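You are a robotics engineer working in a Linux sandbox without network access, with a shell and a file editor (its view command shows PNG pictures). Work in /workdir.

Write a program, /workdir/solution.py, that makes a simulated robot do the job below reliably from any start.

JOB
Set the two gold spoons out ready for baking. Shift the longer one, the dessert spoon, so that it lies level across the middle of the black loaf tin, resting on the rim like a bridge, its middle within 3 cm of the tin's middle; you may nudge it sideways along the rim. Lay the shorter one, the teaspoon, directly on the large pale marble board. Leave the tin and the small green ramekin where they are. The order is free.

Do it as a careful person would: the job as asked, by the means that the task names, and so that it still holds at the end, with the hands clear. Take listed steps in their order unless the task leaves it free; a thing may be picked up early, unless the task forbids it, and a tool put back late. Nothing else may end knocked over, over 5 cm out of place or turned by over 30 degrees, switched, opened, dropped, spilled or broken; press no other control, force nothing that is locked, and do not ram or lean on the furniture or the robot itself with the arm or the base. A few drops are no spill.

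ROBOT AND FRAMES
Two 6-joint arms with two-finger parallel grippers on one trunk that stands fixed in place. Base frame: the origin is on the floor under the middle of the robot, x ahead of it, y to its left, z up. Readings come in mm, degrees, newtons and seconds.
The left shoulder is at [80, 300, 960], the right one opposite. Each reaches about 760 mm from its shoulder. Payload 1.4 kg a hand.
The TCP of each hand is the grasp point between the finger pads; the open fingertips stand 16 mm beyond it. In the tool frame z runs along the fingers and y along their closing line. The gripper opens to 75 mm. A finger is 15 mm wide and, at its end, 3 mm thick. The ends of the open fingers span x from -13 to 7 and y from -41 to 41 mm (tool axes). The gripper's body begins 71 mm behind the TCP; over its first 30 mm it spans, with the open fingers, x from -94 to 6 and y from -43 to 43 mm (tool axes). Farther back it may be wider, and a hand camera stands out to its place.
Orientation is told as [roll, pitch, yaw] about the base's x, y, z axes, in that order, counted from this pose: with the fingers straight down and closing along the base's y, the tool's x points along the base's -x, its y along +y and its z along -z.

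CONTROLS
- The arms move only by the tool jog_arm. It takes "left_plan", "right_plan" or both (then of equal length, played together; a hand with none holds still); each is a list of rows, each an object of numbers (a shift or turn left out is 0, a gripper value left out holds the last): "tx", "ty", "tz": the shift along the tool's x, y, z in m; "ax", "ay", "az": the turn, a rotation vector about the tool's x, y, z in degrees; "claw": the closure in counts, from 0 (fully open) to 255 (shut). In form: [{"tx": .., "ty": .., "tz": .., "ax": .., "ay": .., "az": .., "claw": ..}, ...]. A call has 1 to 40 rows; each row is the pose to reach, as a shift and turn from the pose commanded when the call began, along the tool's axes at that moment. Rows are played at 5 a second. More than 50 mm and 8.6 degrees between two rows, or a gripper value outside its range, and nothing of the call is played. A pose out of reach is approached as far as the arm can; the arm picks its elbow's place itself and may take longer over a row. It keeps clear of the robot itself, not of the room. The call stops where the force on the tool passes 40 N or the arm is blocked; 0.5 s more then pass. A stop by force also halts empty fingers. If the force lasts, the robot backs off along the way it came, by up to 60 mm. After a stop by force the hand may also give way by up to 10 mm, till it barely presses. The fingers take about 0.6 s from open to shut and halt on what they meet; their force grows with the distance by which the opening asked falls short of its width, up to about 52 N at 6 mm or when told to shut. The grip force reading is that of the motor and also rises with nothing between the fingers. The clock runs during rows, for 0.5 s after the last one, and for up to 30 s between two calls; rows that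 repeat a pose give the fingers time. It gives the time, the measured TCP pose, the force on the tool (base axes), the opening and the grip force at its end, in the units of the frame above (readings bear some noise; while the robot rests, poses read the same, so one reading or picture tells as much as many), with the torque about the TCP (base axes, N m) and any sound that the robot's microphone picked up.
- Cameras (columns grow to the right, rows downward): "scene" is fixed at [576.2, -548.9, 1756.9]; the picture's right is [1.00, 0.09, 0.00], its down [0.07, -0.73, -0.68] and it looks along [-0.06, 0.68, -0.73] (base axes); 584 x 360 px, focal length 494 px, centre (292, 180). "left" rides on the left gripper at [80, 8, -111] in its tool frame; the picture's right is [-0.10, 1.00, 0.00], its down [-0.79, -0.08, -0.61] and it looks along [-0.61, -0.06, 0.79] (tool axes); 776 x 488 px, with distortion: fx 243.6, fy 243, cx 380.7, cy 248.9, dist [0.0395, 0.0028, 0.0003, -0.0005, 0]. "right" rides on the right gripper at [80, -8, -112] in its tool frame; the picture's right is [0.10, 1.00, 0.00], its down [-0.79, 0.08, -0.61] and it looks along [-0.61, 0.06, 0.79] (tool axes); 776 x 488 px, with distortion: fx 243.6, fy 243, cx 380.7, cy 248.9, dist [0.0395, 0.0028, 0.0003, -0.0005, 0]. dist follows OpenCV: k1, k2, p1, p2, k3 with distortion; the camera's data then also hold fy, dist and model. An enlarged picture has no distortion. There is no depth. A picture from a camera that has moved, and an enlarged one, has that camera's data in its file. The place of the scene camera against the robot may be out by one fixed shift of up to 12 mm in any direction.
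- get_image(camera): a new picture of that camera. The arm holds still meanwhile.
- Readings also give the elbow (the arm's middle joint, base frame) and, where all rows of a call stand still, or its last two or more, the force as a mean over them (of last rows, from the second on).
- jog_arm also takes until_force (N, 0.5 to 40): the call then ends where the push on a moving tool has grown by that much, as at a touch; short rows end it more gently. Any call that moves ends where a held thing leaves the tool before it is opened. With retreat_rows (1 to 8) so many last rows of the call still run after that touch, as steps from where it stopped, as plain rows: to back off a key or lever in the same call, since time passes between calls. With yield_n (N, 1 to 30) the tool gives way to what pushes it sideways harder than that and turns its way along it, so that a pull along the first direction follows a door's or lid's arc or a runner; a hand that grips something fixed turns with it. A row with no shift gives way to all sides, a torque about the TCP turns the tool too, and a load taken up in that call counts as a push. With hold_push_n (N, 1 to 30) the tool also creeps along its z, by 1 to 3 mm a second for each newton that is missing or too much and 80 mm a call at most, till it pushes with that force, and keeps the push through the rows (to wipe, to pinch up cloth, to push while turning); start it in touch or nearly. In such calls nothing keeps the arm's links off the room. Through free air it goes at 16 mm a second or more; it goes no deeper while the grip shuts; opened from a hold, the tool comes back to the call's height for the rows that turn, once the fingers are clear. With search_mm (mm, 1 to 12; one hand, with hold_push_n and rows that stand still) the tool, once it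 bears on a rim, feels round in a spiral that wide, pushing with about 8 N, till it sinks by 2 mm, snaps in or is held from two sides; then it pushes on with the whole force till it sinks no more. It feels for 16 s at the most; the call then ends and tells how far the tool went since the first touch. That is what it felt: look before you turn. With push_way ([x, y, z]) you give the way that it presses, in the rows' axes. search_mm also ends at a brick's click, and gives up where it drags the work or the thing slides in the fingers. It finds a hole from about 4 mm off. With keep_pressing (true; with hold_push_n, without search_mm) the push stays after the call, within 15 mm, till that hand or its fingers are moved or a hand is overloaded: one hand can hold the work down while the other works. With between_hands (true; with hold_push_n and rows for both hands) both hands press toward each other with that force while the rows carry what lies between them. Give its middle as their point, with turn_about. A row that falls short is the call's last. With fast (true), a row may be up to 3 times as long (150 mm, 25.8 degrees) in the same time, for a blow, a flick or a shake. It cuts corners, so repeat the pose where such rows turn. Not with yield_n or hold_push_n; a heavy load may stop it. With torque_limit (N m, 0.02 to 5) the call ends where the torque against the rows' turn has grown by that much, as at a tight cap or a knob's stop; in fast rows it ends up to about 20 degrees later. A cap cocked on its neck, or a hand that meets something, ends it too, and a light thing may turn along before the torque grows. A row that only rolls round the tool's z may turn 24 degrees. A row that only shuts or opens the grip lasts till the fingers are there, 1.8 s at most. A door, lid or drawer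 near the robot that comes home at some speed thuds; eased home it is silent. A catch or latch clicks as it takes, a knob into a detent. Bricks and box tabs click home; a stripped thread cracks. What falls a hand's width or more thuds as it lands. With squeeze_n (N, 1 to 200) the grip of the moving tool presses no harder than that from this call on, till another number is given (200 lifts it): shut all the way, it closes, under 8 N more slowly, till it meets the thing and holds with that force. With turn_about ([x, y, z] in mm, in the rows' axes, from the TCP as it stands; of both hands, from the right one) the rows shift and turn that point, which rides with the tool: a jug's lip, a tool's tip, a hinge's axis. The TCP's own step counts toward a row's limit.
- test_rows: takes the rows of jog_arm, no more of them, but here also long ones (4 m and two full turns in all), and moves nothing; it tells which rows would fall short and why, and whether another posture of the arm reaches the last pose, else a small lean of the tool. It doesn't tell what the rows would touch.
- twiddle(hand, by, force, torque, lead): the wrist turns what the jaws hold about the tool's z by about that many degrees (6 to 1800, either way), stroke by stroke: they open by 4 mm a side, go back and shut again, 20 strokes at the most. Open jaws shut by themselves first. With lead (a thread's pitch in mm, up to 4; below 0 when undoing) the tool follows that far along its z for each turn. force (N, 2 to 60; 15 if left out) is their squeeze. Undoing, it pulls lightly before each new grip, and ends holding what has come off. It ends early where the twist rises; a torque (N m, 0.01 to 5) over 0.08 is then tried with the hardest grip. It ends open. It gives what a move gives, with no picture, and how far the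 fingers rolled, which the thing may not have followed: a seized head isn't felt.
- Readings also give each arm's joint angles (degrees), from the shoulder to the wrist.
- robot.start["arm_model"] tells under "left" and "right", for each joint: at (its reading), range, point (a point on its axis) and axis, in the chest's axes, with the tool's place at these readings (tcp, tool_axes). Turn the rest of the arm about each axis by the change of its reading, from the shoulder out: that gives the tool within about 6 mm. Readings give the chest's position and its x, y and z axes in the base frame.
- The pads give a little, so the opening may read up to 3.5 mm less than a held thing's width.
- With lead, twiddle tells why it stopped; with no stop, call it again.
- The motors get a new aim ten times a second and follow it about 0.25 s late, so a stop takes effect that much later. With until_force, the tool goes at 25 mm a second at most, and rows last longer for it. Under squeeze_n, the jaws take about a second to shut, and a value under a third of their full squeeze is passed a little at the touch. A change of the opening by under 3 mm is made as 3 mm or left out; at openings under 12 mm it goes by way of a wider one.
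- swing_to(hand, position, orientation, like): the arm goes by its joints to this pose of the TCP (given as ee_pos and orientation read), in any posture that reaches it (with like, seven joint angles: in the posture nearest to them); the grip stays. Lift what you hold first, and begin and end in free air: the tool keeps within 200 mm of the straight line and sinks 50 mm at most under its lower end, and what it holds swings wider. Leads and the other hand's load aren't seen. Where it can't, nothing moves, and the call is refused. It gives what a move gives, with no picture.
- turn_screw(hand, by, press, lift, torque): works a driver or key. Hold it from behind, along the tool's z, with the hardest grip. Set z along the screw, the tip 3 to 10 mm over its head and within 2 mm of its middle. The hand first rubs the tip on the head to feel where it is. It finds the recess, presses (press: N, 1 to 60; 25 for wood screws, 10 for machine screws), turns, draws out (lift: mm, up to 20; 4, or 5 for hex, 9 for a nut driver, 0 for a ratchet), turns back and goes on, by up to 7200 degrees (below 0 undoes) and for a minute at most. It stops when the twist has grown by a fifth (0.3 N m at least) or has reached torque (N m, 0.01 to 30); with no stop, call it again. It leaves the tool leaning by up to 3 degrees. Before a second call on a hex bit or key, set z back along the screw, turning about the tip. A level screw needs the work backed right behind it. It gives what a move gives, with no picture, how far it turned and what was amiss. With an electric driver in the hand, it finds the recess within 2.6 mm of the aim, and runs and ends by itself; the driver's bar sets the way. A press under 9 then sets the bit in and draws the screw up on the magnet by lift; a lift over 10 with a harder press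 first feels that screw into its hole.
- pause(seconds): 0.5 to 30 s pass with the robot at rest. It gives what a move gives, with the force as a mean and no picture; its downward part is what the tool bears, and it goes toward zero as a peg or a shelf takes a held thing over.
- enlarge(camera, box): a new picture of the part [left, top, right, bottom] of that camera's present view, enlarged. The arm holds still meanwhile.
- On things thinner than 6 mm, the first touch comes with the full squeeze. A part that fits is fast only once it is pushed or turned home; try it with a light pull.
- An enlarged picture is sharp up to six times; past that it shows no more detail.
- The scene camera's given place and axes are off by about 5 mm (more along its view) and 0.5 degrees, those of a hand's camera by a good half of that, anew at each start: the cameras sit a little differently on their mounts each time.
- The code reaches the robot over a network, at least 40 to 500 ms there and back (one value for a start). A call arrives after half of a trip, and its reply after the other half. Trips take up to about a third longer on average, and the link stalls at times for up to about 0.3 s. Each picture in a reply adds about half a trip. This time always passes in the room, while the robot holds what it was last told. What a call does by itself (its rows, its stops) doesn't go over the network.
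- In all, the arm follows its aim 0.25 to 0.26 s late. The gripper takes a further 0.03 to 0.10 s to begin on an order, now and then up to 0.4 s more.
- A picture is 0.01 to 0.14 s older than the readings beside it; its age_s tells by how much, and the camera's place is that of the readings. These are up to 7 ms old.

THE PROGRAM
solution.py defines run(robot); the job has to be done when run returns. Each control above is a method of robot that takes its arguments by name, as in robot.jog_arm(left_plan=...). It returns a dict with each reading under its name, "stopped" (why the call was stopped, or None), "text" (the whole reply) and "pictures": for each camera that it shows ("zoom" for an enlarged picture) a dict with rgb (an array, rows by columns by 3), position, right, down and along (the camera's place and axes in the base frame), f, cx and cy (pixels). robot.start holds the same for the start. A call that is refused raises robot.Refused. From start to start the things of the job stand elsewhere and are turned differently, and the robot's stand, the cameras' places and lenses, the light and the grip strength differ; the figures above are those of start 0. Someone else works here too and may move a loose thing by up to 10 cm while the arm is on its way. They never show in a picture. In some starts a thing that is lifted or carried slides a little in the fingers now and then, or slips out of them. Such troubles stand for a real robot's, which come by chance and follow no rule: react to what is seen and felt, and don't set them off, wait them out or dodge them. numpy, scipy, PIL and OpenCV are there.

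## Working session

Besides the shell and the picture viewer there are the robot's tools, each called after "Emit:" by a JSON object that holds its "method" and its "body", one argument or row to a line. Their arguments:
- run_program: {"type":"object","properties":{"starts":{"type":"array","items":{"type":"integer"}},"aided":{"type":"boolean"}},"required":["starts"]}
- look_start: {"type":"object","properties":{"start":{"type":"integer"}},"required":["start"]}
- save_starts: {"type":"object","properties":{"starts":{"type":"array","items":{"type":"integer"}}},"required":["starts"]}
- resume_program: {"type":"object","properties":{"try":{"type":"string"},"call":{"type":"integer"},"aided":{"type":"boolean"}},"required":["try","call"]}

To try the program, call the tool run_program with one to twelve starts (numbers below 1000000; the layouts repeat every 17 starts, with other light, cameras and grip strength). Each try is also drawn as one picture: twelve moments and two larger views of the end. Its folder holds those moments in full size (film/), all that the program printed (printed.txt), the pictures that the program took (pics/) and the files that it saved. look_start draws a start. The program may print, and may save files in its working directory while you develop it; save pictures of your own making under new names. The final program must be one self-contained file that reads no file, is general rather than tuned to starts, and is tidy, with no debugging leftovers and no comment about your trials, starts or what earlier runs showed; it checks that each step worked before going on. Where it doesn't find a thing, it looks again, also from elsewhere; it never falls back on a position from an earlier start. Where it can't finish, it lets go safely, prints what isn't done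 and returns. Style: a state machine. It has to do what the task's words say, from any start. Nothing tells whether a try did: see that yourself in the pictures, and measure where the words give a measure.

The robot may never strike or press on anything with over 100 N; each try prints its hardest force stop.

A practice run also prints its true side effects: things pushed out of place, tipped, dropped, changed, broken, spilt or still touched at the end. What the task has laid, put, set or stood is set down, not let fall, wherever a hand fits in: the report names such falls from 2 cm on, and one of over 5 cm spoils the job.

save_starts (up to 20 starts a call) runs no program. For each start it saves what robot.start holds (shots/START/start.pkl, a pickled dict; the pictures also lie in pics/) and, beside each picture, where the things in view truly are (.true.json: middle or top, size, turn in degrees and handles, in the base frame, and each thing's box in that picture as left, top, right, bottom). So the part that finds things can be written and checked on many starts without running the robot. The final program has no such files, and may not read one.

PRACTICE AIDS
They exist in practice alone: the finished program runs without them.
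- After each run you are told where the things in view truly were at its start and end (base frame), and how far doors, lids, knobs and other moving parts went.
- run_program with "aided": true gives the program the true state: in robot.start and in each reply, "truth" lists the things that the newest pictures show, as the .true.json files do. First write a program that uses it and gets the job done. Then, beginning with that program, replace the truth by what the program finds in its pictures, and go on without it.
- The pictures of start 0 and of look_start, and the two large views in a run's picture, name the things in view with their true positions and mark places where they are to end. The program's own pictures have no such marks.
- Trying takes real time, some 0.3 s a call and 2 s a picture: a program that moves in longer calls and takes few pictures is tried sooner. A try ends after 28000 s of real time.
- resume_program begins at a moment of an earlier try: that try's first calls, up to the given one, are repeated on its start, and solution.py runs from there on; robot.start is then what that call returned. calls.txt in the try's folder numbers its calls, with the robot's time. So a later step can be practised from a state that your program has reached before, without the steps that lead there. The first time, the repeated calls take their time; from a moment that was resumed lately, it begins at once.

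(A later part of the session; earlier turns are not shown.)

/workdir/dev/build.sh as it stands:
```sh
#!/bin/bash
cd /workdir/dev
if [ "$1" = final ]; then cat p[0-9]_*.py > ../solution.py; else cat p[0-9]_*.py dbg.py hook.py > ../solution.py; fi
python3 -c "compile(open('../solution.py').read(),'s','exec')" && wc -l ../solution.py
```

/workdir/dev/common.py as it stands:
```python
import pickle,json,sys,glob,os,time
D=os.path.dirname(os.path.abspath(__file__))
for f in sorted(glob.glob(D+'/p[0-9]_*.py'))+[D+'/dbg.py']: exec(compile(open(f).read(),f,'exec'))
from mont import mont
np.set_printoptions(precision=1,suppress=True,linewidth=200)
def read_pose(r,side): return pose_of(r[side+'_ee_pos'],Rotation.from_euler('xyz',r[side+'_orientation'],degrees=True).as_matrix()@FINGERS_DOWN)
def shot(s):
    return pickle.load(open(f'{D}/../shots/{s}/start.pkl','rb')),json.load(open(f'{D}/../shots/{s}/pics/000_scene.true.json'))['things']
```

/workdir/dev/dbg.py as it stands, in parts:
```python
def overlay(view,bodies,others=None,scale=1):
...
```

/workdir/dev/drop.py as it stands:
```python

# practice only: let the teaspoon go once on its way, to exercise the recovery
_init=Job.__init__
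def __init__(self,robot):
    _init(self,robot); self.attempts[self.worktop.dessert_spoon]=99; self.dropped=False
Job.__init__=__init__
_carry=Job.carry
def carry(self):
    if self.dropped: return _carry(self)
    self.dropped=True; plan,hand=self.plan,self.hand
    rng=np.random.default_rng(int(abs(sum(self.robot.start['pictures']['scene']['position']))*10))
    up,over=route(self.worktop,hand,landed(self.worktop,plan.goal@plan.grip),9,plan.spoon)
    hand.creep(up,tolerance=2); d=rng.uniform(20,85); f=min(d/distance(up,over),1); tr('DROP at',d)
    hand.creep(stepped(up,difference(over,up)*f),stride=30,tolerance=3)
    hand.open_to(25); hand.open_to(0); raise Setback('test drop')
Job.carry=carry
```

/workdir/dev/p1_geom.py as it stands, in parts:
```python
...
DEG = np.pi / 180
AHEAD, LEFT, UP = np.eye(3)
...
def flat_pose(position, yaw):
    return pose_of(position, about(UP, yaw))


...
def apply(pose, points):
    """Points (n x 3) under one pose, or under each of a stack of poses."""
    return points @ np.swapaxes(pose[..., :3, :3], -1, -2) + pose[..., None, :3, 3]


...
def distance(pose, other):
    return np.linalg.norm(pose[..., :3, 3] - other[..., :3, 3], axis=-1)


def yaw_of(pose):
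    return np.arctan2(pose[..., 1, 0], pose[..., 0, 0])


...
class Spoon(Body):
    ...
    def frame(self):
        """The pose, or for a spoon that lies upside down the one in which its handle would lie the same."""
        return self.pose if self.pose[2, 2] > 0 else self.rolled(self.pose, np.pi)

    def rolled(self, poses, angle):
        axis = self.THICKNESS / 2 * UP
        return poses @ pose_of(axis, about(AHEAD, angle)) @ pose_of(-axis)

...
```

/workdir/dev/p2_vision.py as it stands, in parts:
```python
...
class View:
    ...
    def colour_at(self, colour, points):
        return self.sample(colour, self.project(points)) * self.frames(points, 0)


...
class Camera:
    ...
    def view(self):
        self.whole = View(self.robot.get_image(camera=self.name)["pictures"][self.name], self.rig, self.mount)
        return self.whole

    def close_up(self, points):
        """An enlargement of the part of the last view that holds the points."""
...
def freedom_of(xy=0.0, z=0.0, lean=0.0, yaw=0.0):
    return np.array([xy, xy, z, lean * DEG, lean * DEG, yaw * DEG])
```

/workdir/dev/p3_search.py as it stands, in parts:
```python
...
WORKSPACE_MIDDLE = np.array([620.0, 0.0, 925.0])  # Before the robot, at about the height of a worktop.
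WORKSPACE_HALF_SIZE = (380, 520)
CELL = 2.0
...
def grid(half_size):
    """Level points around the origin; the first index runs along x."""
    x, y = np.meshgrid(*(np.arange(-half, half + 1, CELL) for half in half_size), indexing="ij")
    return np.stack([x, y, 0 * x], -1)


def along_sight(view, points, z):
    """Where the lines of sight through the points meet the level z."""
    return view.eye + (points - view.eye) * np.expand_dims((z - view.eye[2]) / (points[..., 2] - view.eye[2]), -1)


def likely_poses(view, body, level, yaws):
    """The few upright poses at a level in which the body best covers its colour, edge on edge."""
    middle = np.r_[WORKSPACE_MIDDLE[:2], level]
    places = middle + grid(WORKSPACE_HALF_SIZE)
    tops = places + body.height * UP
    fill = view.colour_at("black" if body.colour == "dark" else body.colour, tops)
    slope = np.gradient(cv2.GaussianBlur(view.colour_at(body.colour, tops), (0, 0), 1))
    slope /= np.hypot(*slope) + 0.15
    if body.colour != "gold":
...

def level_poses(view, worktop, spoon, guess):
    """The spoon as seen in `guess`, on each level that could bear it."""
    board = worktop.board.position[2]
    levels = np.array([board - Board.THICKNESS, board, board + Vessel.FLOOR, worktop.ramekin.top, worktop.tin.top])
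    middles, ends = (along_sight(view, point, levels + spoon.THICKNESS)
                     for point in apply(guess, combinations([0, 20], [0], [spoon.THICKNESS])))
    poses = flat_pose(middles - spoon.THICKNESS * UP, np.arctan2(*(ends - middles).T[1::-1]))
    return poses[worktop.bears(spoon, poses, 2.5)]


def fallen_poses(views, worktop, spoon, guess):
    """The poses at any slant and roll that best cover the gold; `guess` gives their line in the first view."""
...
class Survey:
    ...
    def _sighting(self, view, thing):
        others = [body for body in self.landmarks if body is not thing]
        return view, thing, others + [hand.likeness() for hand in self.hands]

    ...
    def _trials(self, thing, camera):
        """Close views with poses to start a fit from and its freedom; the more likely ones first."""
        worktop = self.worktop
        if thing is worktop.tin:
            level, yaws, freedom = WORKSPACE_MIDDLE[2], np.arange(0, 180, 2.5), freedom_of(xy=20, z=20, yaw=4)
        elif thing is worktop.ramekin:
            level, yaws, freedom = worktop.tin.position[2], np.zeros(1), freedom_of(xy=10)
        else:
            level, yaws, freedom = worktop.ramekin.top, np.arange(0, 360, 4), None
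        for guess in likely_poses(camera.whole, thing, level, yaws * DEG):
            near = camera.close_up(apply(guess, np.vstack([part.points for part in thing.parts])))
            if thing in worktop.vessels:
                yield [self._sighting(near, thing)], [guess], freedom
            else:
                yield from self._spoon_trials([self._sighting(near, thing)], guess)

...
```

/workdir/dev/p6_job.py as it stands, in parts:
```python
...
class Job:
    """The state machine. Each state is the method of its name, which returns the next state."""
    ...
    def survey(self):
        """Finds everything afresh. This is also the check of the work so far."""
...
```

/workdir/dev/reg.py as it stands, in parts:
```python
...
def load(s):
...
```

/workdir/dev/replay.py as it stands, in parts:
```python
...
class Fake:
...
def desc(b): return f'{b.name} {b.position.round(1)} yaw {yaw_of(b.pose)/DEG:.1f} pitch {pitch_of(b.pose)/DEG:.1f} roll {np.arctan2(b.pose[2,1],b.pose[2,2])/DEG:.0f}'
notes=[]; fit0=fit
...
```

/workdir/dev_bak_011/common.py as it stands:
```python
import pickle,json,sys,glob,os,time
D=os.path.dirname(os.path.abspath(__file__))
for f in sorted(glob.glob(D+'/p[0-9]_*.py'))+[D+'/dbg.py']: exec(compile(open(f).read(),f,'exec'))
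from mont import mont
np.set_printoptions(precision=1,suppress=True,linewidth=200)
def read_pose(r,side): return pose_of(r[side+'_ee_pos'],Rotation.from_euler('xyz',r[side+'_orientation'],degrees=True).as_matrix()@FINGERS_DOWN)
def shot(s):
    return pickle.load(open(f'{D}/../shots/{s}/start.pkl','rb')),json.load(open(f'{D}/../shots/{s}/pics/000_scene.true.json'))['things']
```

View /tmp/m.png

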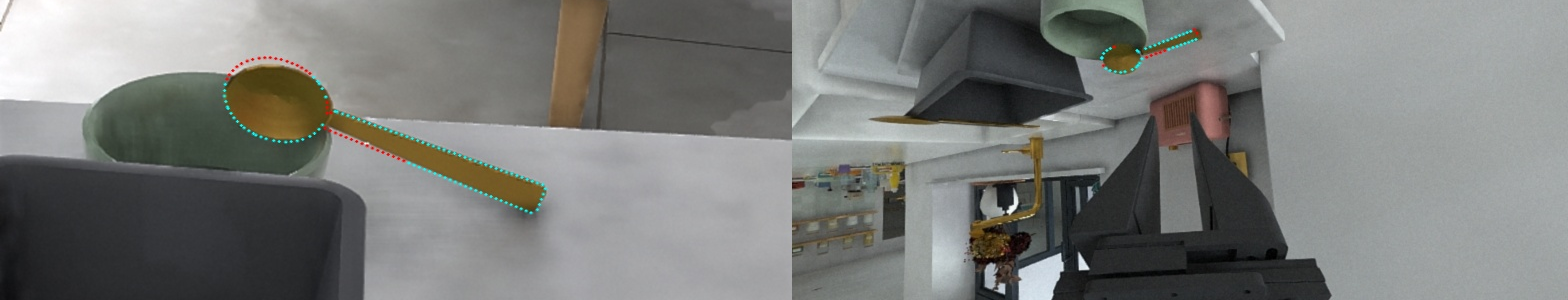

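```bash
cd /workdir/dev; python3 - <<'EOF'
def sub(f,a,b,n=1):
    s=open(f).read(); assert s.count(a)>=1,(f,a[:60]); assert n!=1 or s.count(a)==1,(f,a[:60],s.count(a)); open(f,'w').write(s.replace(a,b))
sub('p1_geom.py','''        """The pose, or for a spoon that lies upside down the one in which its handle would lie the same."""
        return self.pose if self.pose[2, 2] > 0 else self.rolled(self.pose, np.pi)
''','''        """The pose, rolled right side up about the handle."""
        return self.rolled(self.pose, -np.arctan2(*self.pose[2, 1:3]))
''')
EOF
python3 replay.py 014_start28 014_start34 | grep -v "+0\." | cut -c1-130; ./build.sh; cat drop.py >> ../solution.py
```

```text
014_start28 10s 0.00 0.00 0.00 0.00 0.07 0.00 0.00 0.00 0.02 0.00 0.03 0.00 0.00 0.00 0.00 0.00 0.00 0.03 0.69 0.61 0.38 0.35 0.50
    teaspoon [652.9 336.8 917.6] yaw -27.8 pitch 0.0 roll 0 False
    teaspoon [658.1 273.9 952.7] yaw 24.2 pitch 26.9 roll -112 False
    plan cost 28.7 tilt 62 roll -35 along 16 goal [585.2 318.  917.6] 12 27
014_start34 7s 0.40 0.69 0.46 0.63 0.62 0.80 0.79 0.77 0.36 0.37 0.38 0.67 0.66 0.68 0.70 0.74 0.72 0.95 0.95 0.95 
    teaspoon [641.  308.9 935.4] yaw -41.9 pitch 1.2 roll -175 False
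    teaspoon [642.5 312.4 940. ] yaw -42.1 pitch 1.6 roll -180 False
    plan cost 5.7 tilt 53 roll 0 along -2 goal [708.1 277.2 934.8] -18 0
1474 ../solution.py
```

Emit:
{"method": "run_program", "body": {
  "starts": [28,34,36,38]
}}

```text
start 28: the program ran to its end; ended at 391 s after 227 calls; force stops 0; side effects: none; picture: runs/015_start28/film.png
truly, at the start (base frame, mm): dessert spoon middle [607.0, -39.0, 999.0], turned 94.0 degrees; loaf tin middle [600.0, 45.0, 961.0], turned 94.0 degrees; teaspoon middle [595.0, 246.0, 972.0], turned 94.0 degrees; marble pastry board middle [684.0, 132.0, 918.0], turned 7.0 degrees; ramekin middle [595.0, 246.0, 947.0], turned 4.0 degrees
truly, at the end (base frame, mm): dessert spoon middle [607.0, -39.0, 999.0], turned 94.0 degrees; loaf tin middle [600.0, 45.0, 961.0], turned 94.0 degrees; teaspoon middle [657.0, 254.0, 958.0], turned -88.0 degrees; marble pastry board middle [684.0, 132.0, 918.0], turned 7.0 degrees; ramekin middle [595.0, 246.0, 947.0], turned 4.0 degrees
truly, parts that move: radio volume knob turns from 0 (shut) to 210 (open) degrees: 0 at the start, 0 to 0 on the way, 0 at the end; radio tuning knob turns from 0 (shut) to 240 (open) degrees: 0 at the start, 0 to 0 on the way, 0 at the end
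CARRY: test drop
CARRY: the left arm stopped in row 3 (left hand): the held thing left the tool; the commanded pose is now the measured one
APPROACH: the teaspoon is not where it was
APPROACH: the teaspoon is not where it was
Not done: the dessert spoon does not lie across the middle of the tin.
Not done: the teaspoon was not seen on the board.

start 34: the program ran to its end; ended at 79 s after 57 calls; force stops 0; side effects: teaspoon was dropped, not set down; teaspoon was let fall 9 cm into its place; picture: runs/015_start34/film.png
truly, at the start (base frame, mm): dessert spoon middle [579.0, -22.0, 999.0], turned 89.0 degrees; loaf tin middle [580.0, 63.0, 961.0], turned 89.0 degrees; teaspoon middle [595.0, 263.0, 972.0], turned 89.0 degrees; marble pastry board middle [672.0, 141.0, 918.0], turned 2.0 degrees; ramekin middle [595.0, 263.0, 947.0], turned -1.0 degrees
truly, at the end (base frame, mm): dessert spoon middle [579.0, -22.0, 999.0], turned 89.0 degrees; loaf tin middle [580.0, 63.0, 961.0], turned 89.0 degrees; teaspoon middle [655.0, 298.0, 929.0], turned 65.0 degrees; marble pastry board middle [672.0, 141.0, 918.0], turned 2.0 degrees; ramekin middle [595.0, 263.0, 947.0], turned -1.0 degrees
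truly, parts that move: radio volume knob turns from 0 (shut) to 210 (open) degrees: 0 at the start, 0 to 0 on the way, 0 at the end; radio tuning knob turns from 0 (shut) to 240 (open) degrees: 0 at the start, 0 to 0 on the way, 0 at the end
CARRY: test drop
APPROACH: the left hand cannot get at the teaspoon
Not done: the dessert spoon does not lie across the middle of the tin.
Done: the teaspoon lies on the board.

start 36: the program ran to its end; ended at 121 s after 88 calls; force stops 0; side effects: none; picture: runs/015_start36/film.png
truly, at the start (base frame, mm): dessert spoon middle [518.0, -97.0, 999.0], turned 82.0 degrees; loaf tin middle [530.0, -13.0, 961.0], turned 82.0 degrees; teaspoon middle [568.0, 184.0, 972.0], turned 82.0 degrees; marble pastry board middle [630.0, 54.0, 918.0], turned -5.0 degrees; ramekin middle [568.0, 184.0, 947.0], turned -8.0 degrees
truly, at the end (base frame, mm): dessert spoon middle [518.0, -97.0, 999.0], turned 82.0 degrees; loaf tin middle [530.0, -13.0, 961.0], turned 82.0 degrees; teaspoon middle [701.0, 198.0, 929.0], turned 74.0 degrees; marble pastry board middle [630.0, 54.0, 918.0], turned -5.0 degrees; ramekin middle [558.0, 187.0, 947.0], turned -9.0 degrees
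truly, parts that move: radio volume knob turns from 0 (shut) to 210 (open) degrees: 0 at the start, 0 to 0 on the way, 0 at the end; radio tuning knob turns from 0 (shut) to 240 (open) degrees: 0 at the start, 0 to 0 on the way, 0 at the end
CARRY: test drop
Not done: the dessert spoon does not lie across the middle of the tin.
Done: the teaspoon lies on the board.

start 38: the program ran to its end; ended at 246 s after 127 calls; force stops 0; side effects: none; picture: runs/015_start38/film.png
truly, at the start (base frame, mm): dessert spoon middle [600.0, -152.0, 999.0], turned 125.0 degrees; loaf tin middle [551.0, -82.0, 961.0], turned 125.0 degrees; teaspoon middle [445.0, 88.0, 972.0], turned 125.0 degrees; marble pastry board middle [579.0, 35.0, 918.0], turned 38.0 degrees; ramekin middle [445.0, 88.0, 947.0], turned 35.0 degrees; radio volume knob middle [700.0, 314.0, 1042.0], turned to 0.0 degrees (shut 0.0, open 210.0); dishwasher door middle [505.0, -82.0, 524.0], turned to 0.0 degrees (shut 0.0, open 88.0)
truly, at the end (base frame, mm): dessert spoon middle [600.0, -152.0, 999.0], turned 125.0 degrees; loaf tin middle [551.0, -82.0, 961.0], turned 125.0 degrees; teaspoon middle [569.0, 120.0, 929.0], turned -71.0 degrees; marble pastry board middle [579.0, 35.0, 918.0], turned 38.0 degrees; ramekin middle [445.0, 88.0, 947.0], turned 34.0 degrees; radio volume knob middle [700.0, 314.0, 1042.0], turned to 0.0 degrees (shut 0.0, open 210.0); dishwasher door middle [505.0, -82.0, 524.0], turned to 0.0 degrees (shut 0.0, open 88.0)
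truly, parts that move: radio volume knob turns from 0 (shut) to 210 (open) degrees: 0 at the start, 0 to 0 on the way, 0 at the end; dishwasher door turns from 0 (shut) to 88 (open) degrees: 0 at the start, 0 to 0 on the way, 0 at the end; radio tuning knob turns from 0 (shut) to 240 (open) degrees: 0 at the start, 0 to 0 on the way, 0 at the end
CARRY: test drop
STRADDLE: the teaspoon is not where it should be
Not done: the dessert spoon does not lie across the middle of the tin.
Done: the teaspoon lies on the board.
```

```bash
cd /workdir; cat > dev/tv.sh <<'EOF'
#!/bin/bash
# tv.sh run [from-pattern] [lines]
grep -v -e "^   jog" -e miss -e "FOUND loaf" -e "FOUND mar" -e "FOUND ram" -e cpu /workdir/runs/$1/trace.txt | sed -n "/${2:-STATE}/,\$p" | grep -v "STATE \(let_go\|withdraw\|set_down\|choose\|survey\|straddle\|pick_up\|carry\|nudge\)" | python3 -c "
import sys,re
for l in sys.stdin:
    l=l.rstrip()
    l=re.sub(r'((?: \d\.\d\d(?:\+\d\.\d\d)?){4,})',lambda m:' n%d best %s'%(len(m[1].split()),max(m[1].split(),key=lambda s:sum(map(float,s.split('+'))))),l)
    print(re.sub(r' +',' ',l)[:230])" | head -${3:-40}
EOF
chmod +x dev/tv.sh; for s in 28 34 38; do echo "== $s"; dev/tv.sh 015_start$s DROP 48 | grep -v "FOUND des"; done
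```

```text
== 28
DROP at 51.76602925962702
 SEARCH 5 scene loa 0.76 | ram 0.76 | des 0.91 | tea n20 best 0.77
 FOUND teaspoon [652.7 324.4 922.7] yaw -37.6 pitch 1.6 roll 180
 plan teaspoon left cost 6.3 tilt 50 roll 0 along -2 goal [709.2 292.9 917.6] -14 0 margin 41
STATE approach call 46
 REG 6 err [-3.4 9.6 -7.6] [ 0.7 -0.6 -0.1] 0.94/84 0.87/79 0.97/31 0.00/45
 CONFIRM 7 True tea n20 best 0.88+0.71 teaspoon [657.7 267.8 952.9] yaw 3.6 pitch 27.2 roll -170
 plan teaspoon left cost 24.1 tilt 74 roll -7 along 16 goal [669.5 320.3 917.6] 4 27 margin 24
 LOOK 8 err [ -1.1 13.2 -10.7] [ 0.4 0.2 -0.4] grip off [ 4.3 6.2 17.8] [-0.3 1.1 -0.3] 0.64/55 0.83/186 0.00/0 0.30/53 teaspoon [657.4 268. 952.7] yaw 3.5 pitch 27.1 roll -170
 LOOK 9 err [ -1.5 14.3 -11.5] [0.6 0.6 1. ] grip off [-0.9 0.1 -1.1] [-0.5 0.6 1.6] 0.59/61 0.74/306 0.00/0 0.63/52 teaspoon [657.7 268.5 952.7] yaw 3.1 pitch 27.0 roll -170
 SETBACK the left arm stopped in row 3 (left hand): the held thing left the tool; the commanded pose is now the measured one
 SEARCH 10 scene loa 0.75 | ram 0.77 | des 0.91 | tea n72 best 0.37
STATE look_again call 79
 SEARCH 11 scene tea n72 best 0.36
 REG 12 err [ -1.5 10.2 -10.4] [ 0.5 -0.3 -0.2] 0.93/131 0.93/90 0.88/26
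 SEARCH 13 left tea n80 best 0.38
STATE look_again call 94
 SEARCH 14 scene tea n74 best 0.40
 REG 15 err [ 0.2 12.3 -11.5] [ 0.6 -0.6 -1. ] 0.93/107 0.87/76 0.96/23
 SEARCH 16 left tea n82 best 0.29
STATE look_again call 109
 SEARCH 17 scene tea n74 best 0.42
 REG 18 err [-1.5 10.8 -9.3] [ 0.4 -0.4 -0.3] 0.95/128 0.93/68 0.81/37
 SEARCH 19 left tea n40 best 0.77
 FOUND teaspoon [609.6 -38.9 986.2] yaw 1.4 pitch 1.1 roll -122
STATE approach call 122
 REG 20 err [-7.8 11.5 0.3] [ 5.2 -0.1 -4.7] 0.96/144 0.73/26 1.00/27 0.00/0
 CONFIRM 21 False tea n22 best 0.74+0.00 teaspoon [609.6 -38.9 986.2] yaw 1.4 pitch 1.1 roll -122
 SETBACK the teaspoon is not where it was
 SEARCH 22 scene loa 0.75 | ram 0.79 | des 0.91 | tea n72 best 0.38
STATE look_again call 137
 SEARCH 23 scene tea n72 best 0.38
 REG 24 err [-7.8 12.1 0.4] [ 5.3 -0.1 -4.7] 0.97/144 0.78/27 0.87/45
 SEARCH 25 right tea n76 best 0.53
 FOUND teaspoon [625.9 286. 962.8] yaw -131.1 pitch -22.2 roll -178
 plan teaspoon left cost 15.8 tilt -50 roll 21 along 22 goal [707.1 308.8 917.6] -179 0 margin 44
STATE approach call 152
== 34
DROP at 56.71259925184549
 SEARCH 5 scene loa 0.82 | ram 0.88 | des 0.39 0.91 | tea 0.88
 FOUND teaspoon [646.9 291.6 934.8] yaw -24.5 pitch 0.0 roll 0
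STATE approach call 45
 REG 6 err [-9.5 -3.4 9.8] [ 0.9 0.5 -5.4] 0.99/127 0.99/72 0.86/35 1.00/18
 CONFIRM 7 True tea 0.88+0.64 teaspoon [646.9 291.6 934.8] yaw -24.4 pitch 0.0 roll 0
 SETBACK the left hand cannot get at the teaspoon
 SEARCH 8 scene loa 0.82 | ram 0.88 | des 0.39 0.91 | tea 0.87
 FOUND teaspoon [646.9 291.6 934.8] yaw -24.5 pitch 0.0 roll 0
== 38
DROP at 33.62928475932555
 SEARCH 5 scene loa 0.74 | ram 0.85 | des 0.93 | tea n76 best 0.31
STATE look_again call 48
 SEARCH 6 scene tea n76 best 0.35
 REG 7 err [-14.8 -0.3 -5.4] [1. 1.1 0.3] 0.91/79 0.98/104 0.81/21
 SEARCH 8 left tea n18 best 0.89
 FOUND teaspoon [461.9 81.3 954.9] yaw 25.5 pitch -26.2 roll 175
 plan teaspoon left cost 8.8 tilt 26 roll -14 along -13 goal [562.2 111.9 921.6] 26 0 margin 50
STATE approach call 60
 REG 9 err [-17. -0.6 -7.9] [1.7 0.7 0.4] 0.98/91 0.95/94 0.84/19 0.95/19
 CONFIRM 10 True tea n20 best 0.91+0.71 teaspoon [456.1 83.7 960.3] yaw 23.7 pitch -23.8 roll -178
 plan teaspoon left cost 4.4 tilt 26 roll -7 along -13 goal [517.8 168.7 921.6] 12 0 margin 44
 LOOK 11 err [-16.4 -2. -8.3] [1.8 0.4 0.5] grip off [ 0.6 1.3 22.8] [ 0.2 -0.3 0. ] 0.96/93 0.94/130 0.00/0 1.00/26 teaspoon [456.2 83.9 960.3] yaw 23.7 pitch -23.8 roll -178
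 LOOK 12 err [-16.2 -2. -7.5] [1.7 1.3 0.4] grip off [ 0.1 1.2 -0.1] [ 0.5 1. -0.2] 0.81/91 0.98/84 0.00/0 1.00/24 teaspoon [456.2 83.7 960.4] yaw 23.6 pitch -23.9 roll -178
 LOOK 13 err [-16.4 -2.6 -7.4] [1.7 1.1 0.5] grip off [-1.2 1.1 -0.7] [ 0.2 -0.5 0.3] 0.96/133 0.93/133 1.00/16 0.70/50 teaspoon [ 458. 83.4 1009.7] yaw 23.4 pitch -22.6 roll -179
 LOOK 14 err [-16.7 -2.7 -7. ] [1.1 1.2 0.4] grip off [-2.3 1. -1.1] [-0.4 -1.5 0.7] 0.62/50 0.87/116 0.54/13 0.69/49 teaspoon [519.8 168.2 987.5] yaw 10.9 pitch 1.7 roll -180
 SEARCH 15 scene loa 0.74 | ram 0.87 | des 0.94 | tea n56 best 0.94
 FOUND teaspoon [510.6 174.1 919.8] yaw 11.0 pitch 2.3 roll 174
STATE approach call 103
 REG 16 err [-16.9 -0.5 -5.4] [0.8 1.3 0.3] 0.83/86 0.99/94 0.90/31 0.07/46
 CONFIRM 17 True tea 0.53+0.61 0.72+0.82 teaspoon [516.1 168.6 926.8] yaw 9.8 pitch 1.6 roll 180
 plan teaspoon left cost 2.2 tilt 29 roll 0 along -7 goal [525.4 162. 921.6] 10 0 margin 50
 LOOK 18 err [-14.7 -1.1 -7.7] [1.1 0.9 0.4] grip off [ 3.2 -1.7 22.8] [ 0.2 -0.8 0.1] 0.57/46 0.90/112 1.00/9 0.00/84 teaspoon [516.1 168.6 926.8] yaw 9.8 pitch 1.6 roll 180
 SETBACK the teaspoon is not where it should be
 SEARCH 19 scene loa 0.74 | ram 0.88 | des 0.94 | tea n56 best 0.94
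 FOUND teaspoon [554.5 114.4 927.7] yaw 17.9 pitch 0.9 roll 173
```

```bash
cd /workdir/runs; python3 - <<'EOF'
import cv2,numpy as np
def crop(f,box,s):
    im=cv2.imread(f); x0,y0,x1,y1=box; return cv2.resize(im[y0:y1,x0:x1],None,fx=s,fy=s)
ims=[cv2.imread(f) for f in ('015_start28/look09_loc.jpg','015_start28/look10_search.jpg','015_start28/look13_search.jpg','015_start38/look05_search.jpg')]
ims=[cv2.resize(i,(960,600)) for i in ims]
cv2.imwrite('/tmp/m.png',np.vstack([np.hstack(ims[:2]),np.hstack(ims[2:])]))
EOF
grep -A22 "LOOK 9" 015_start28/trace.txt | cut -c1-150
```

```text
 LOOK 9 err [ -1.5  14.3 -11.5] [0.6 0.6 1. ] grip off [-0.9  0.1 -1.1] [-0.5  0.6  1.6] 0.59/61 0.74/306 0.00/0 0.63/52 teaspoon [657.7 268.5 952.7] 
   jog 95.7 l 2 pos [663.  270.4 951.8] w 19.9 F [-5.  -0.3 -2.5]   
        miss [-0.2  0.6 -0.7] [0.1 0.  0.6] of 1
STATE pick_up call 60
   jog 97.7 l 3 pos [662.7 269.  952.4] w 8.4 F [ 4.   0.1 -0.1]   
STATE carry call 61
   jog 99.6 l 3 pos [664.1 268.7 968.9] w 0.0 F [-0.5  1.3 -0.5] stopped in row 3 (left hand): the held thing left the tool; the commanded pose is now
  SETBACK the left arm stopped in row 3 (left hand): the held thing left the tool; the commanded pose is now the measured one
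STATE set_down call 62
STATE let_go call 62
   jog 101.2 l 3 pos [664.1 268.7 968.8] w 19.9 F [-0.2 -0.3 -0.4]   
   jog 102.2 l 2 pos [668.7 269.9 981. ] w 19.9 F [-8.4 -0.1 -1.9]   
        miss [-0.2 -0.4  2.4] [-0.1 -0.4  0.1] of 11
   jog 103.3 l 2 pos [672.8 269.9 986.5] w 19.9 F [-14.7   0.6  -4.5]   
        miss [-0.8 -2.  -1.9] [0.1 0.2 0. ] of 9
STATE withdraw call 65
   jog 104.2 l 1 pos [673.4 270.  992.6] w 19.9 F [-9.3  0.  -4.3]   
        miss [0.6 0.1 0.1] [ 0.  -0.1 -0. ] of 6
   jog 106.0 l 5 pos [ 623.3  274.4 1070.4] w 19.9 F [ 7.8 -0.7  4.2]   
        miss [ 2.1  2.  -2.1] [ 0.   0.6 -0.1] of 95
   jog 106.8 l 1 pos [ 620.9  273.  1069.9] w 19.9 F [ 0.8  0.1 -0.7]   
        miss [-0.3  0.6 -2.6] [-0.1  0.5 -0.3] of 4
   jog 109.9 l 12 pos [ 289.1  297.6 1074. ] w 19.9 F [ 3.8 -0.4  3.3]   
```

View /tmp/m.png

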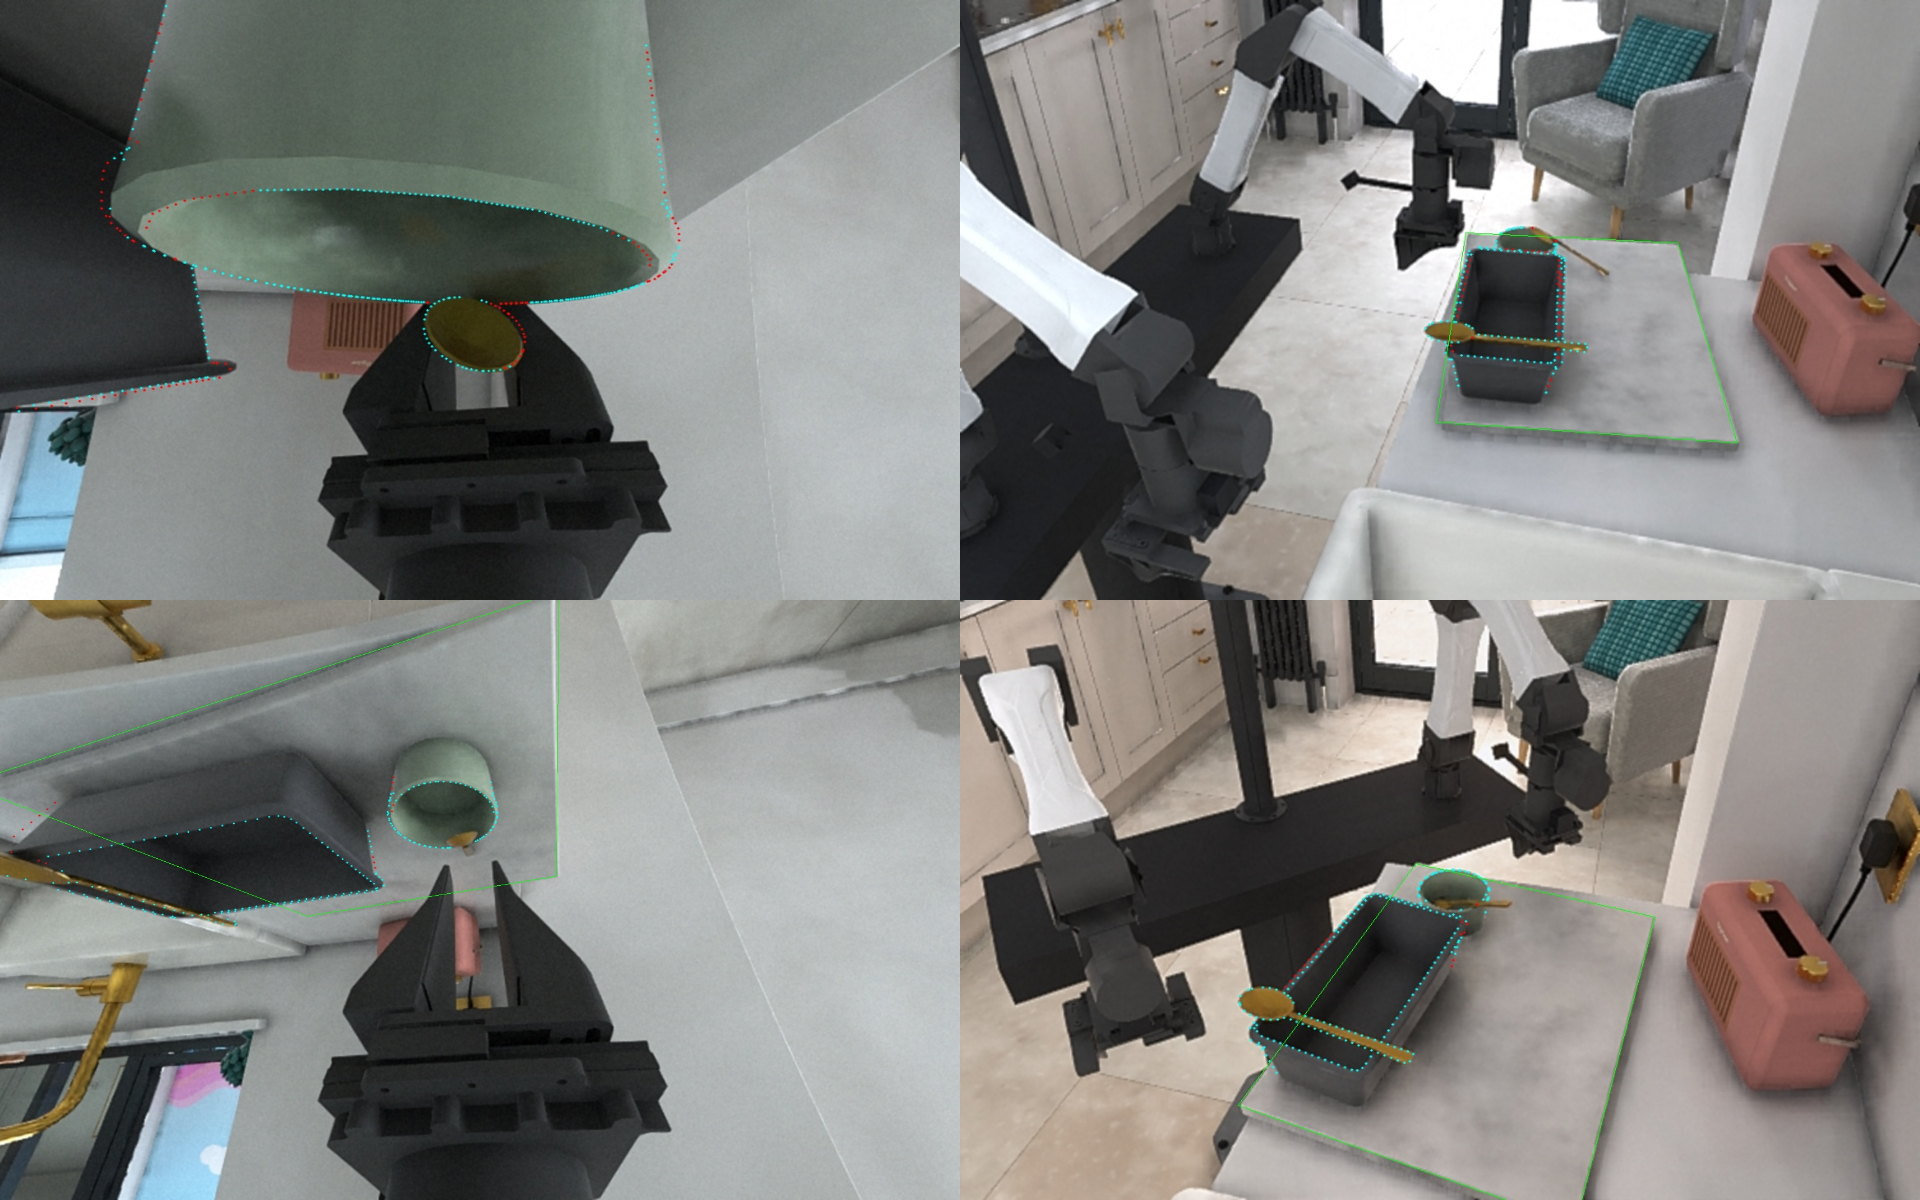

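```bash
cd /workdir/dev; cat > d1.py <<'EOF'
import sys; a=sys.argv[1:]; sys.argv=sys.argv[:1]
exec(open('replay.py').read())
ims=[]
for r in a:
    run,k=r.split(':'); L=pickle.load(open(f'../runs/{run}/log.pkl','rb')); F=Fake(L); job=Job(F)
    i=[i for i,c in enumerate(L) if c[0]=='get_image' and c[1]['camera']=='scene'][int(k)]; F.i=i; j=i+1
    while j<len(L) and L[j][0]=='enlarge': F.zooms.append(L[j]); j+=1
    job.survey(); w=job.worktop; sp=w.teaspoon; v=job.scene.whole; print(*notes); notes.clear()
    for g in likely_poses(v,sp,w.ramekin.top,np.arange(0,360,4)*DEG):
        print(g[:3,3],round(yaw_of(g)/DEG))
        if distance(g,w.ramekin.pose)<170:
            near=job.scene.close_up(apply(g,sp.skin)); s=job.seen._sighting(near,sp); sp.pose=g; ims.append(overlay(near,[sp],s[2]+[sp]))
            P=fallen_poses([near],w,sp,g); best=(0,None)
            for sp.pose in P:
                sh,c=fit0([s],{sp:freedom_of(6,3,10,4)},np.geomspace(10,3,5))
                if sh[0]*c[0]/(c[0]+10)>best[0]: best=(sh[0]*c[0]/(c[0]+10),sp.pose)
            sp.pose=P[0]; print(' first',desc(sp)); ims.append(overlay(near,[sp],s[2]+[sp]))
            sp.pose=best[1]; print(' best',best[0],desc(sp)); ims.append(overlay(near,[sp],s[2]+[sp]))
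if ims: cv2.imwrite('/tmp/m.png',np.vstack([np.hstack([cv2.resize(i,(640,400)) for i in ims[k:k+3]]) for k in range(0,len(ims),3)]))
EOF
python3 d1.py 015_start28:2 015_start38:1 | cut -c1-400
```

```text
0.00 0.00 0.00 0.00 0.00 0.00 0.00 0.00 0.03 0.00 0.00 0.00 0.00 0.00 0.00 0.00 0.00 0.00 0.06 0.09 0.20 0.09 0.08 0.12 0.06 0.04 0.00 0.00 0.00 0.07 0.03 0.06 0.10 0.09 0.12 0.09 0.00 0.00 0.00 0.00 0.00 0.00 0.00 0.00 0.00 0.00 0.03 0.00 0.00 0.00 0.00 0.00 0.00 0.00 0.37 0.37 0.37 0.36 0.33 0.19 0.33 0.34 0.35 0.25 0.21 0.21 0.28 0.28 0.28 0.35 0.34 0.34
[582.   10.  959.6] 4
[494.   18.  959.6] 168
[566.   36.  959.6] 36
[718.  316.  959.6] 88
 first teaspoon [720.8 436.5 903.6] yaw -91.8 pitch -7.8 roll 0
 best 0.3815789473684211 teaspoon [723.6 423.1 912.6] yaw -94.4 pitch -7.8 roll 3
0.04 0.04 0.04 0.08 0.09 0.00 0.01 0.06 0.03 0.01 0.01 0.01 0.05 0.06 0.12 0.01 0.01 0.01 0.00 0.00 0.00 0.00 0.00 0.00 0.00 0.00 0.00 0.00 0.08 0.00 0.00 0.00 0.00 0.04 0.00 0.00 0.18 0.16 0.17 0.17 0.16 0.15 0.14 0.08 0.14 0.14 0.13 0.26 0.23 0.23 0.09 0.11 0.11 0.17 0.17 0.18 0.26 0.24 0.25 0.25 0.24 0.11 0.19 0.22 0.28 0.28 0.16 0.30 0.31 0.16 0.11 0.11 0.16 0.30 0.30 0.17
[ 550.  -154.   963.6] 36
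[ 586.  -130.   963.6] -148
[666.  376.  963.6] -32
[716.  350.  963.6] 156
```

```bash
cd /workdir/dev; python3 - <<'EOF'
def sub(f,a,b,n=1):
    s=open(f).read(); assert s.count(a)>=1,(f,a[:60]); assert n!=1 or s.count(a)==1,(f,a[:60],s.count(a)); open(f,'w').write(s.replace(a,b))
s=open('p3_search.py').read()
a=s.index('def likely_poses'); b=s.index('def level_poses')
s=s[:a]+'''def likely_poses(view, body, level, yaws, known):
    """The few upright poses at a level in which the body best covers its colour, edge on edge."""
    middle = np.r_[WORKSPACE_MIDDLE[:2], level]
    places = middle + grid(WORKSPACE_HALF_SIZE)
    tops = places + body.height * UP
    reach = int((body.length / 2 + 10) / CELL)

    def cover(parts, pose, shape):
        """How many of the parts show in each cell of a grid around the middle."""
        masks = []
        for part in parts:
            seen = along_sight(view, apply(pose, part.points), level + body.height)
            corners = np.rint((seen - middle)[:, :2] / CELL + np.floor_divide(shape, 2)).astype(np.int32)
            masks.append(cv2.fillConvexPoly(np.zeros(shape, np.float32), cv2.convexHull(corners[:, ::-1].copy()), 1))
        return sum(masks)

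    def template(yaw):
        parts = body.parts if body.mouth is None else (body.parts[0], body.mouth)
        return cover(parts, flat_pose(middle, yaw), (2 * reach + 1,) * 2)

    fill = view.colour_at("black" if body.colour == "dark" else body.colour, tops)
    slope = np.gradient(cv2.GaussianBlur(view.colour_at(body.colour, tops), (0, 0), 1))
    slope /= np.hypot(*slope) + 0.15
    if body.colour != "gold":
        slope *= maximum_filter(view.colour_at("gold", tops), 5) < 0.3
    for other in known:
        if other.colour == body.colour:
            free = maximum_filter(cover(other.parts, other.pose, fill.shape), 7) == 0
            fill, slope = fill * free, slope * free
    edges = -np.gradient(slope[0], axis=0) - np.gradient(slope[1], axis=1)  # Sums to the slope round a patch.
    evidence = 2 * edges / np.hypot(*np.gradient(template(0))).sum() + 0.5 * fill / template(0).sum()
    best, best_yaw = np.zeros_like(evidence), np.zeros_like(evidence)
    for yaw in yaws:
        score = cv2.filter2D(evidence, -1, template(yaw), borderType=cv2.BORDER_CONSTANT)
        best, best_yaw = np.maximum(score, best), np.where(score > best, yaw, best_yaw)
    peaks = np.argwhere((best == maximum_filter(best, 31)) & (best > 0.3))
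    peaks = sorted(map(tuple, peaks), key=lambda peak: -best[peak])[:4]
    print([(places[p][:2], round(float(best[p]), 2)) for p in peaks])
    return [flat_pose(places[peak], best_yaw[peak]) for peak in peaks]


'''+s[b:]
s=s.replace('level, yaws * DEG):','level, yaws * DEG, self.landmarks):')
open('p3_search.py','w').write(s)
sub('d1.py','np.arange(0,360,4)*DEG)','np.arange(0,360,4)*DEG,[w.dessert_spoon])')
EOF
python3 d1.py 015_start28:2 015_start38:1 | cut -c1-300 | grep -v "^0\."
```

```text
[(array([600.,  40.]), 1.21), (array([606., -20.]), 1.07), (array([460., 370.]), 0.98), (array([444., 438.]), 0.98)]
[(array([596., 254.]), 0.74)]
[(array([602.,  12.]), 1.09), (array([476.,   8.]), 0.48), (array([588., 420.]), 0.35), (array([668., 230.]), 0.33)]
[(array([718., 316.]), 0.43), (array([586., 456.]), 0.43), (array([718., 352.]), 0.43), (array([658., 236.]), 0.42)]
[(array([718., 316.]), 0.43), (array([586., 456.]), 0.43), (array([718., 352.]), 0.43), (array([658., 236.]), 0.42)]
[718.  316.  959.6] 88
 first teaspoon [720.8 436.5 903.6] yaw -91.8 pitch -7.8 roll 0
 best 0.3815789473684211 teaspoon [723.6 423.1 912.6] yaw -94.4 pitch -7.8 roll 3
[586.  456.  959.6] -88
[718.  352.  959.6] -92
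 first teaspoon [719.8 447.4 903.6] yaw -91.9 pitch -2.0 roll 0
 best 0.4358974358974359 teaspoon [717.4 438.1 906.9] yaw -89.4 pitch -5.9 roll -2
[658.  236.  959.6] -40
 first teaspoon [610.6 357.3 911.6] yaw 116.0 pitch 17.4 roll 0
 best 0.30434782608695654 teaspoon [611.  351.5 919. ] yaw 116.1 pitch 19.1 roll 180
[(array([540., -88.]), 1.11), (array([ 342., -282.]), 0.87), (array([458., -76.]), 0.81), (array([348., 176.]), 0.81)]
[(array([432.,  82.]), 1.1)]
[(array([ 560., -148.]), 1.29), (array([ 452., -214.]), 0.59), (array([690., 362.]), 0.55), (array([492., 122.]), 0.42)]
[(array([666., 376.]), 0.66), (array([716., 350.]), 0.58), (array([478., 102.]), 0.58), (array([602., 436.]), 0.41)]
[(array([666., 376.]), 0.66), (array([716., 350.]), 0.58), (array([478., 102.]), 0.58), (array([602., 436.]), 0.41)]
[666.  376.  963.6] -32
[716.  350.  963.6] 156
[478.  102.  963.6] -124
 first teaspoon [467.9  87.1 963.6] yaw -86.4 pitch -24.8 roll 0
 best 0.5625 teaspoon [464.3  87.6 966.3] yaw -81.3 pitch -25.2 roll -131
[602.  436.  963.6] 128
```

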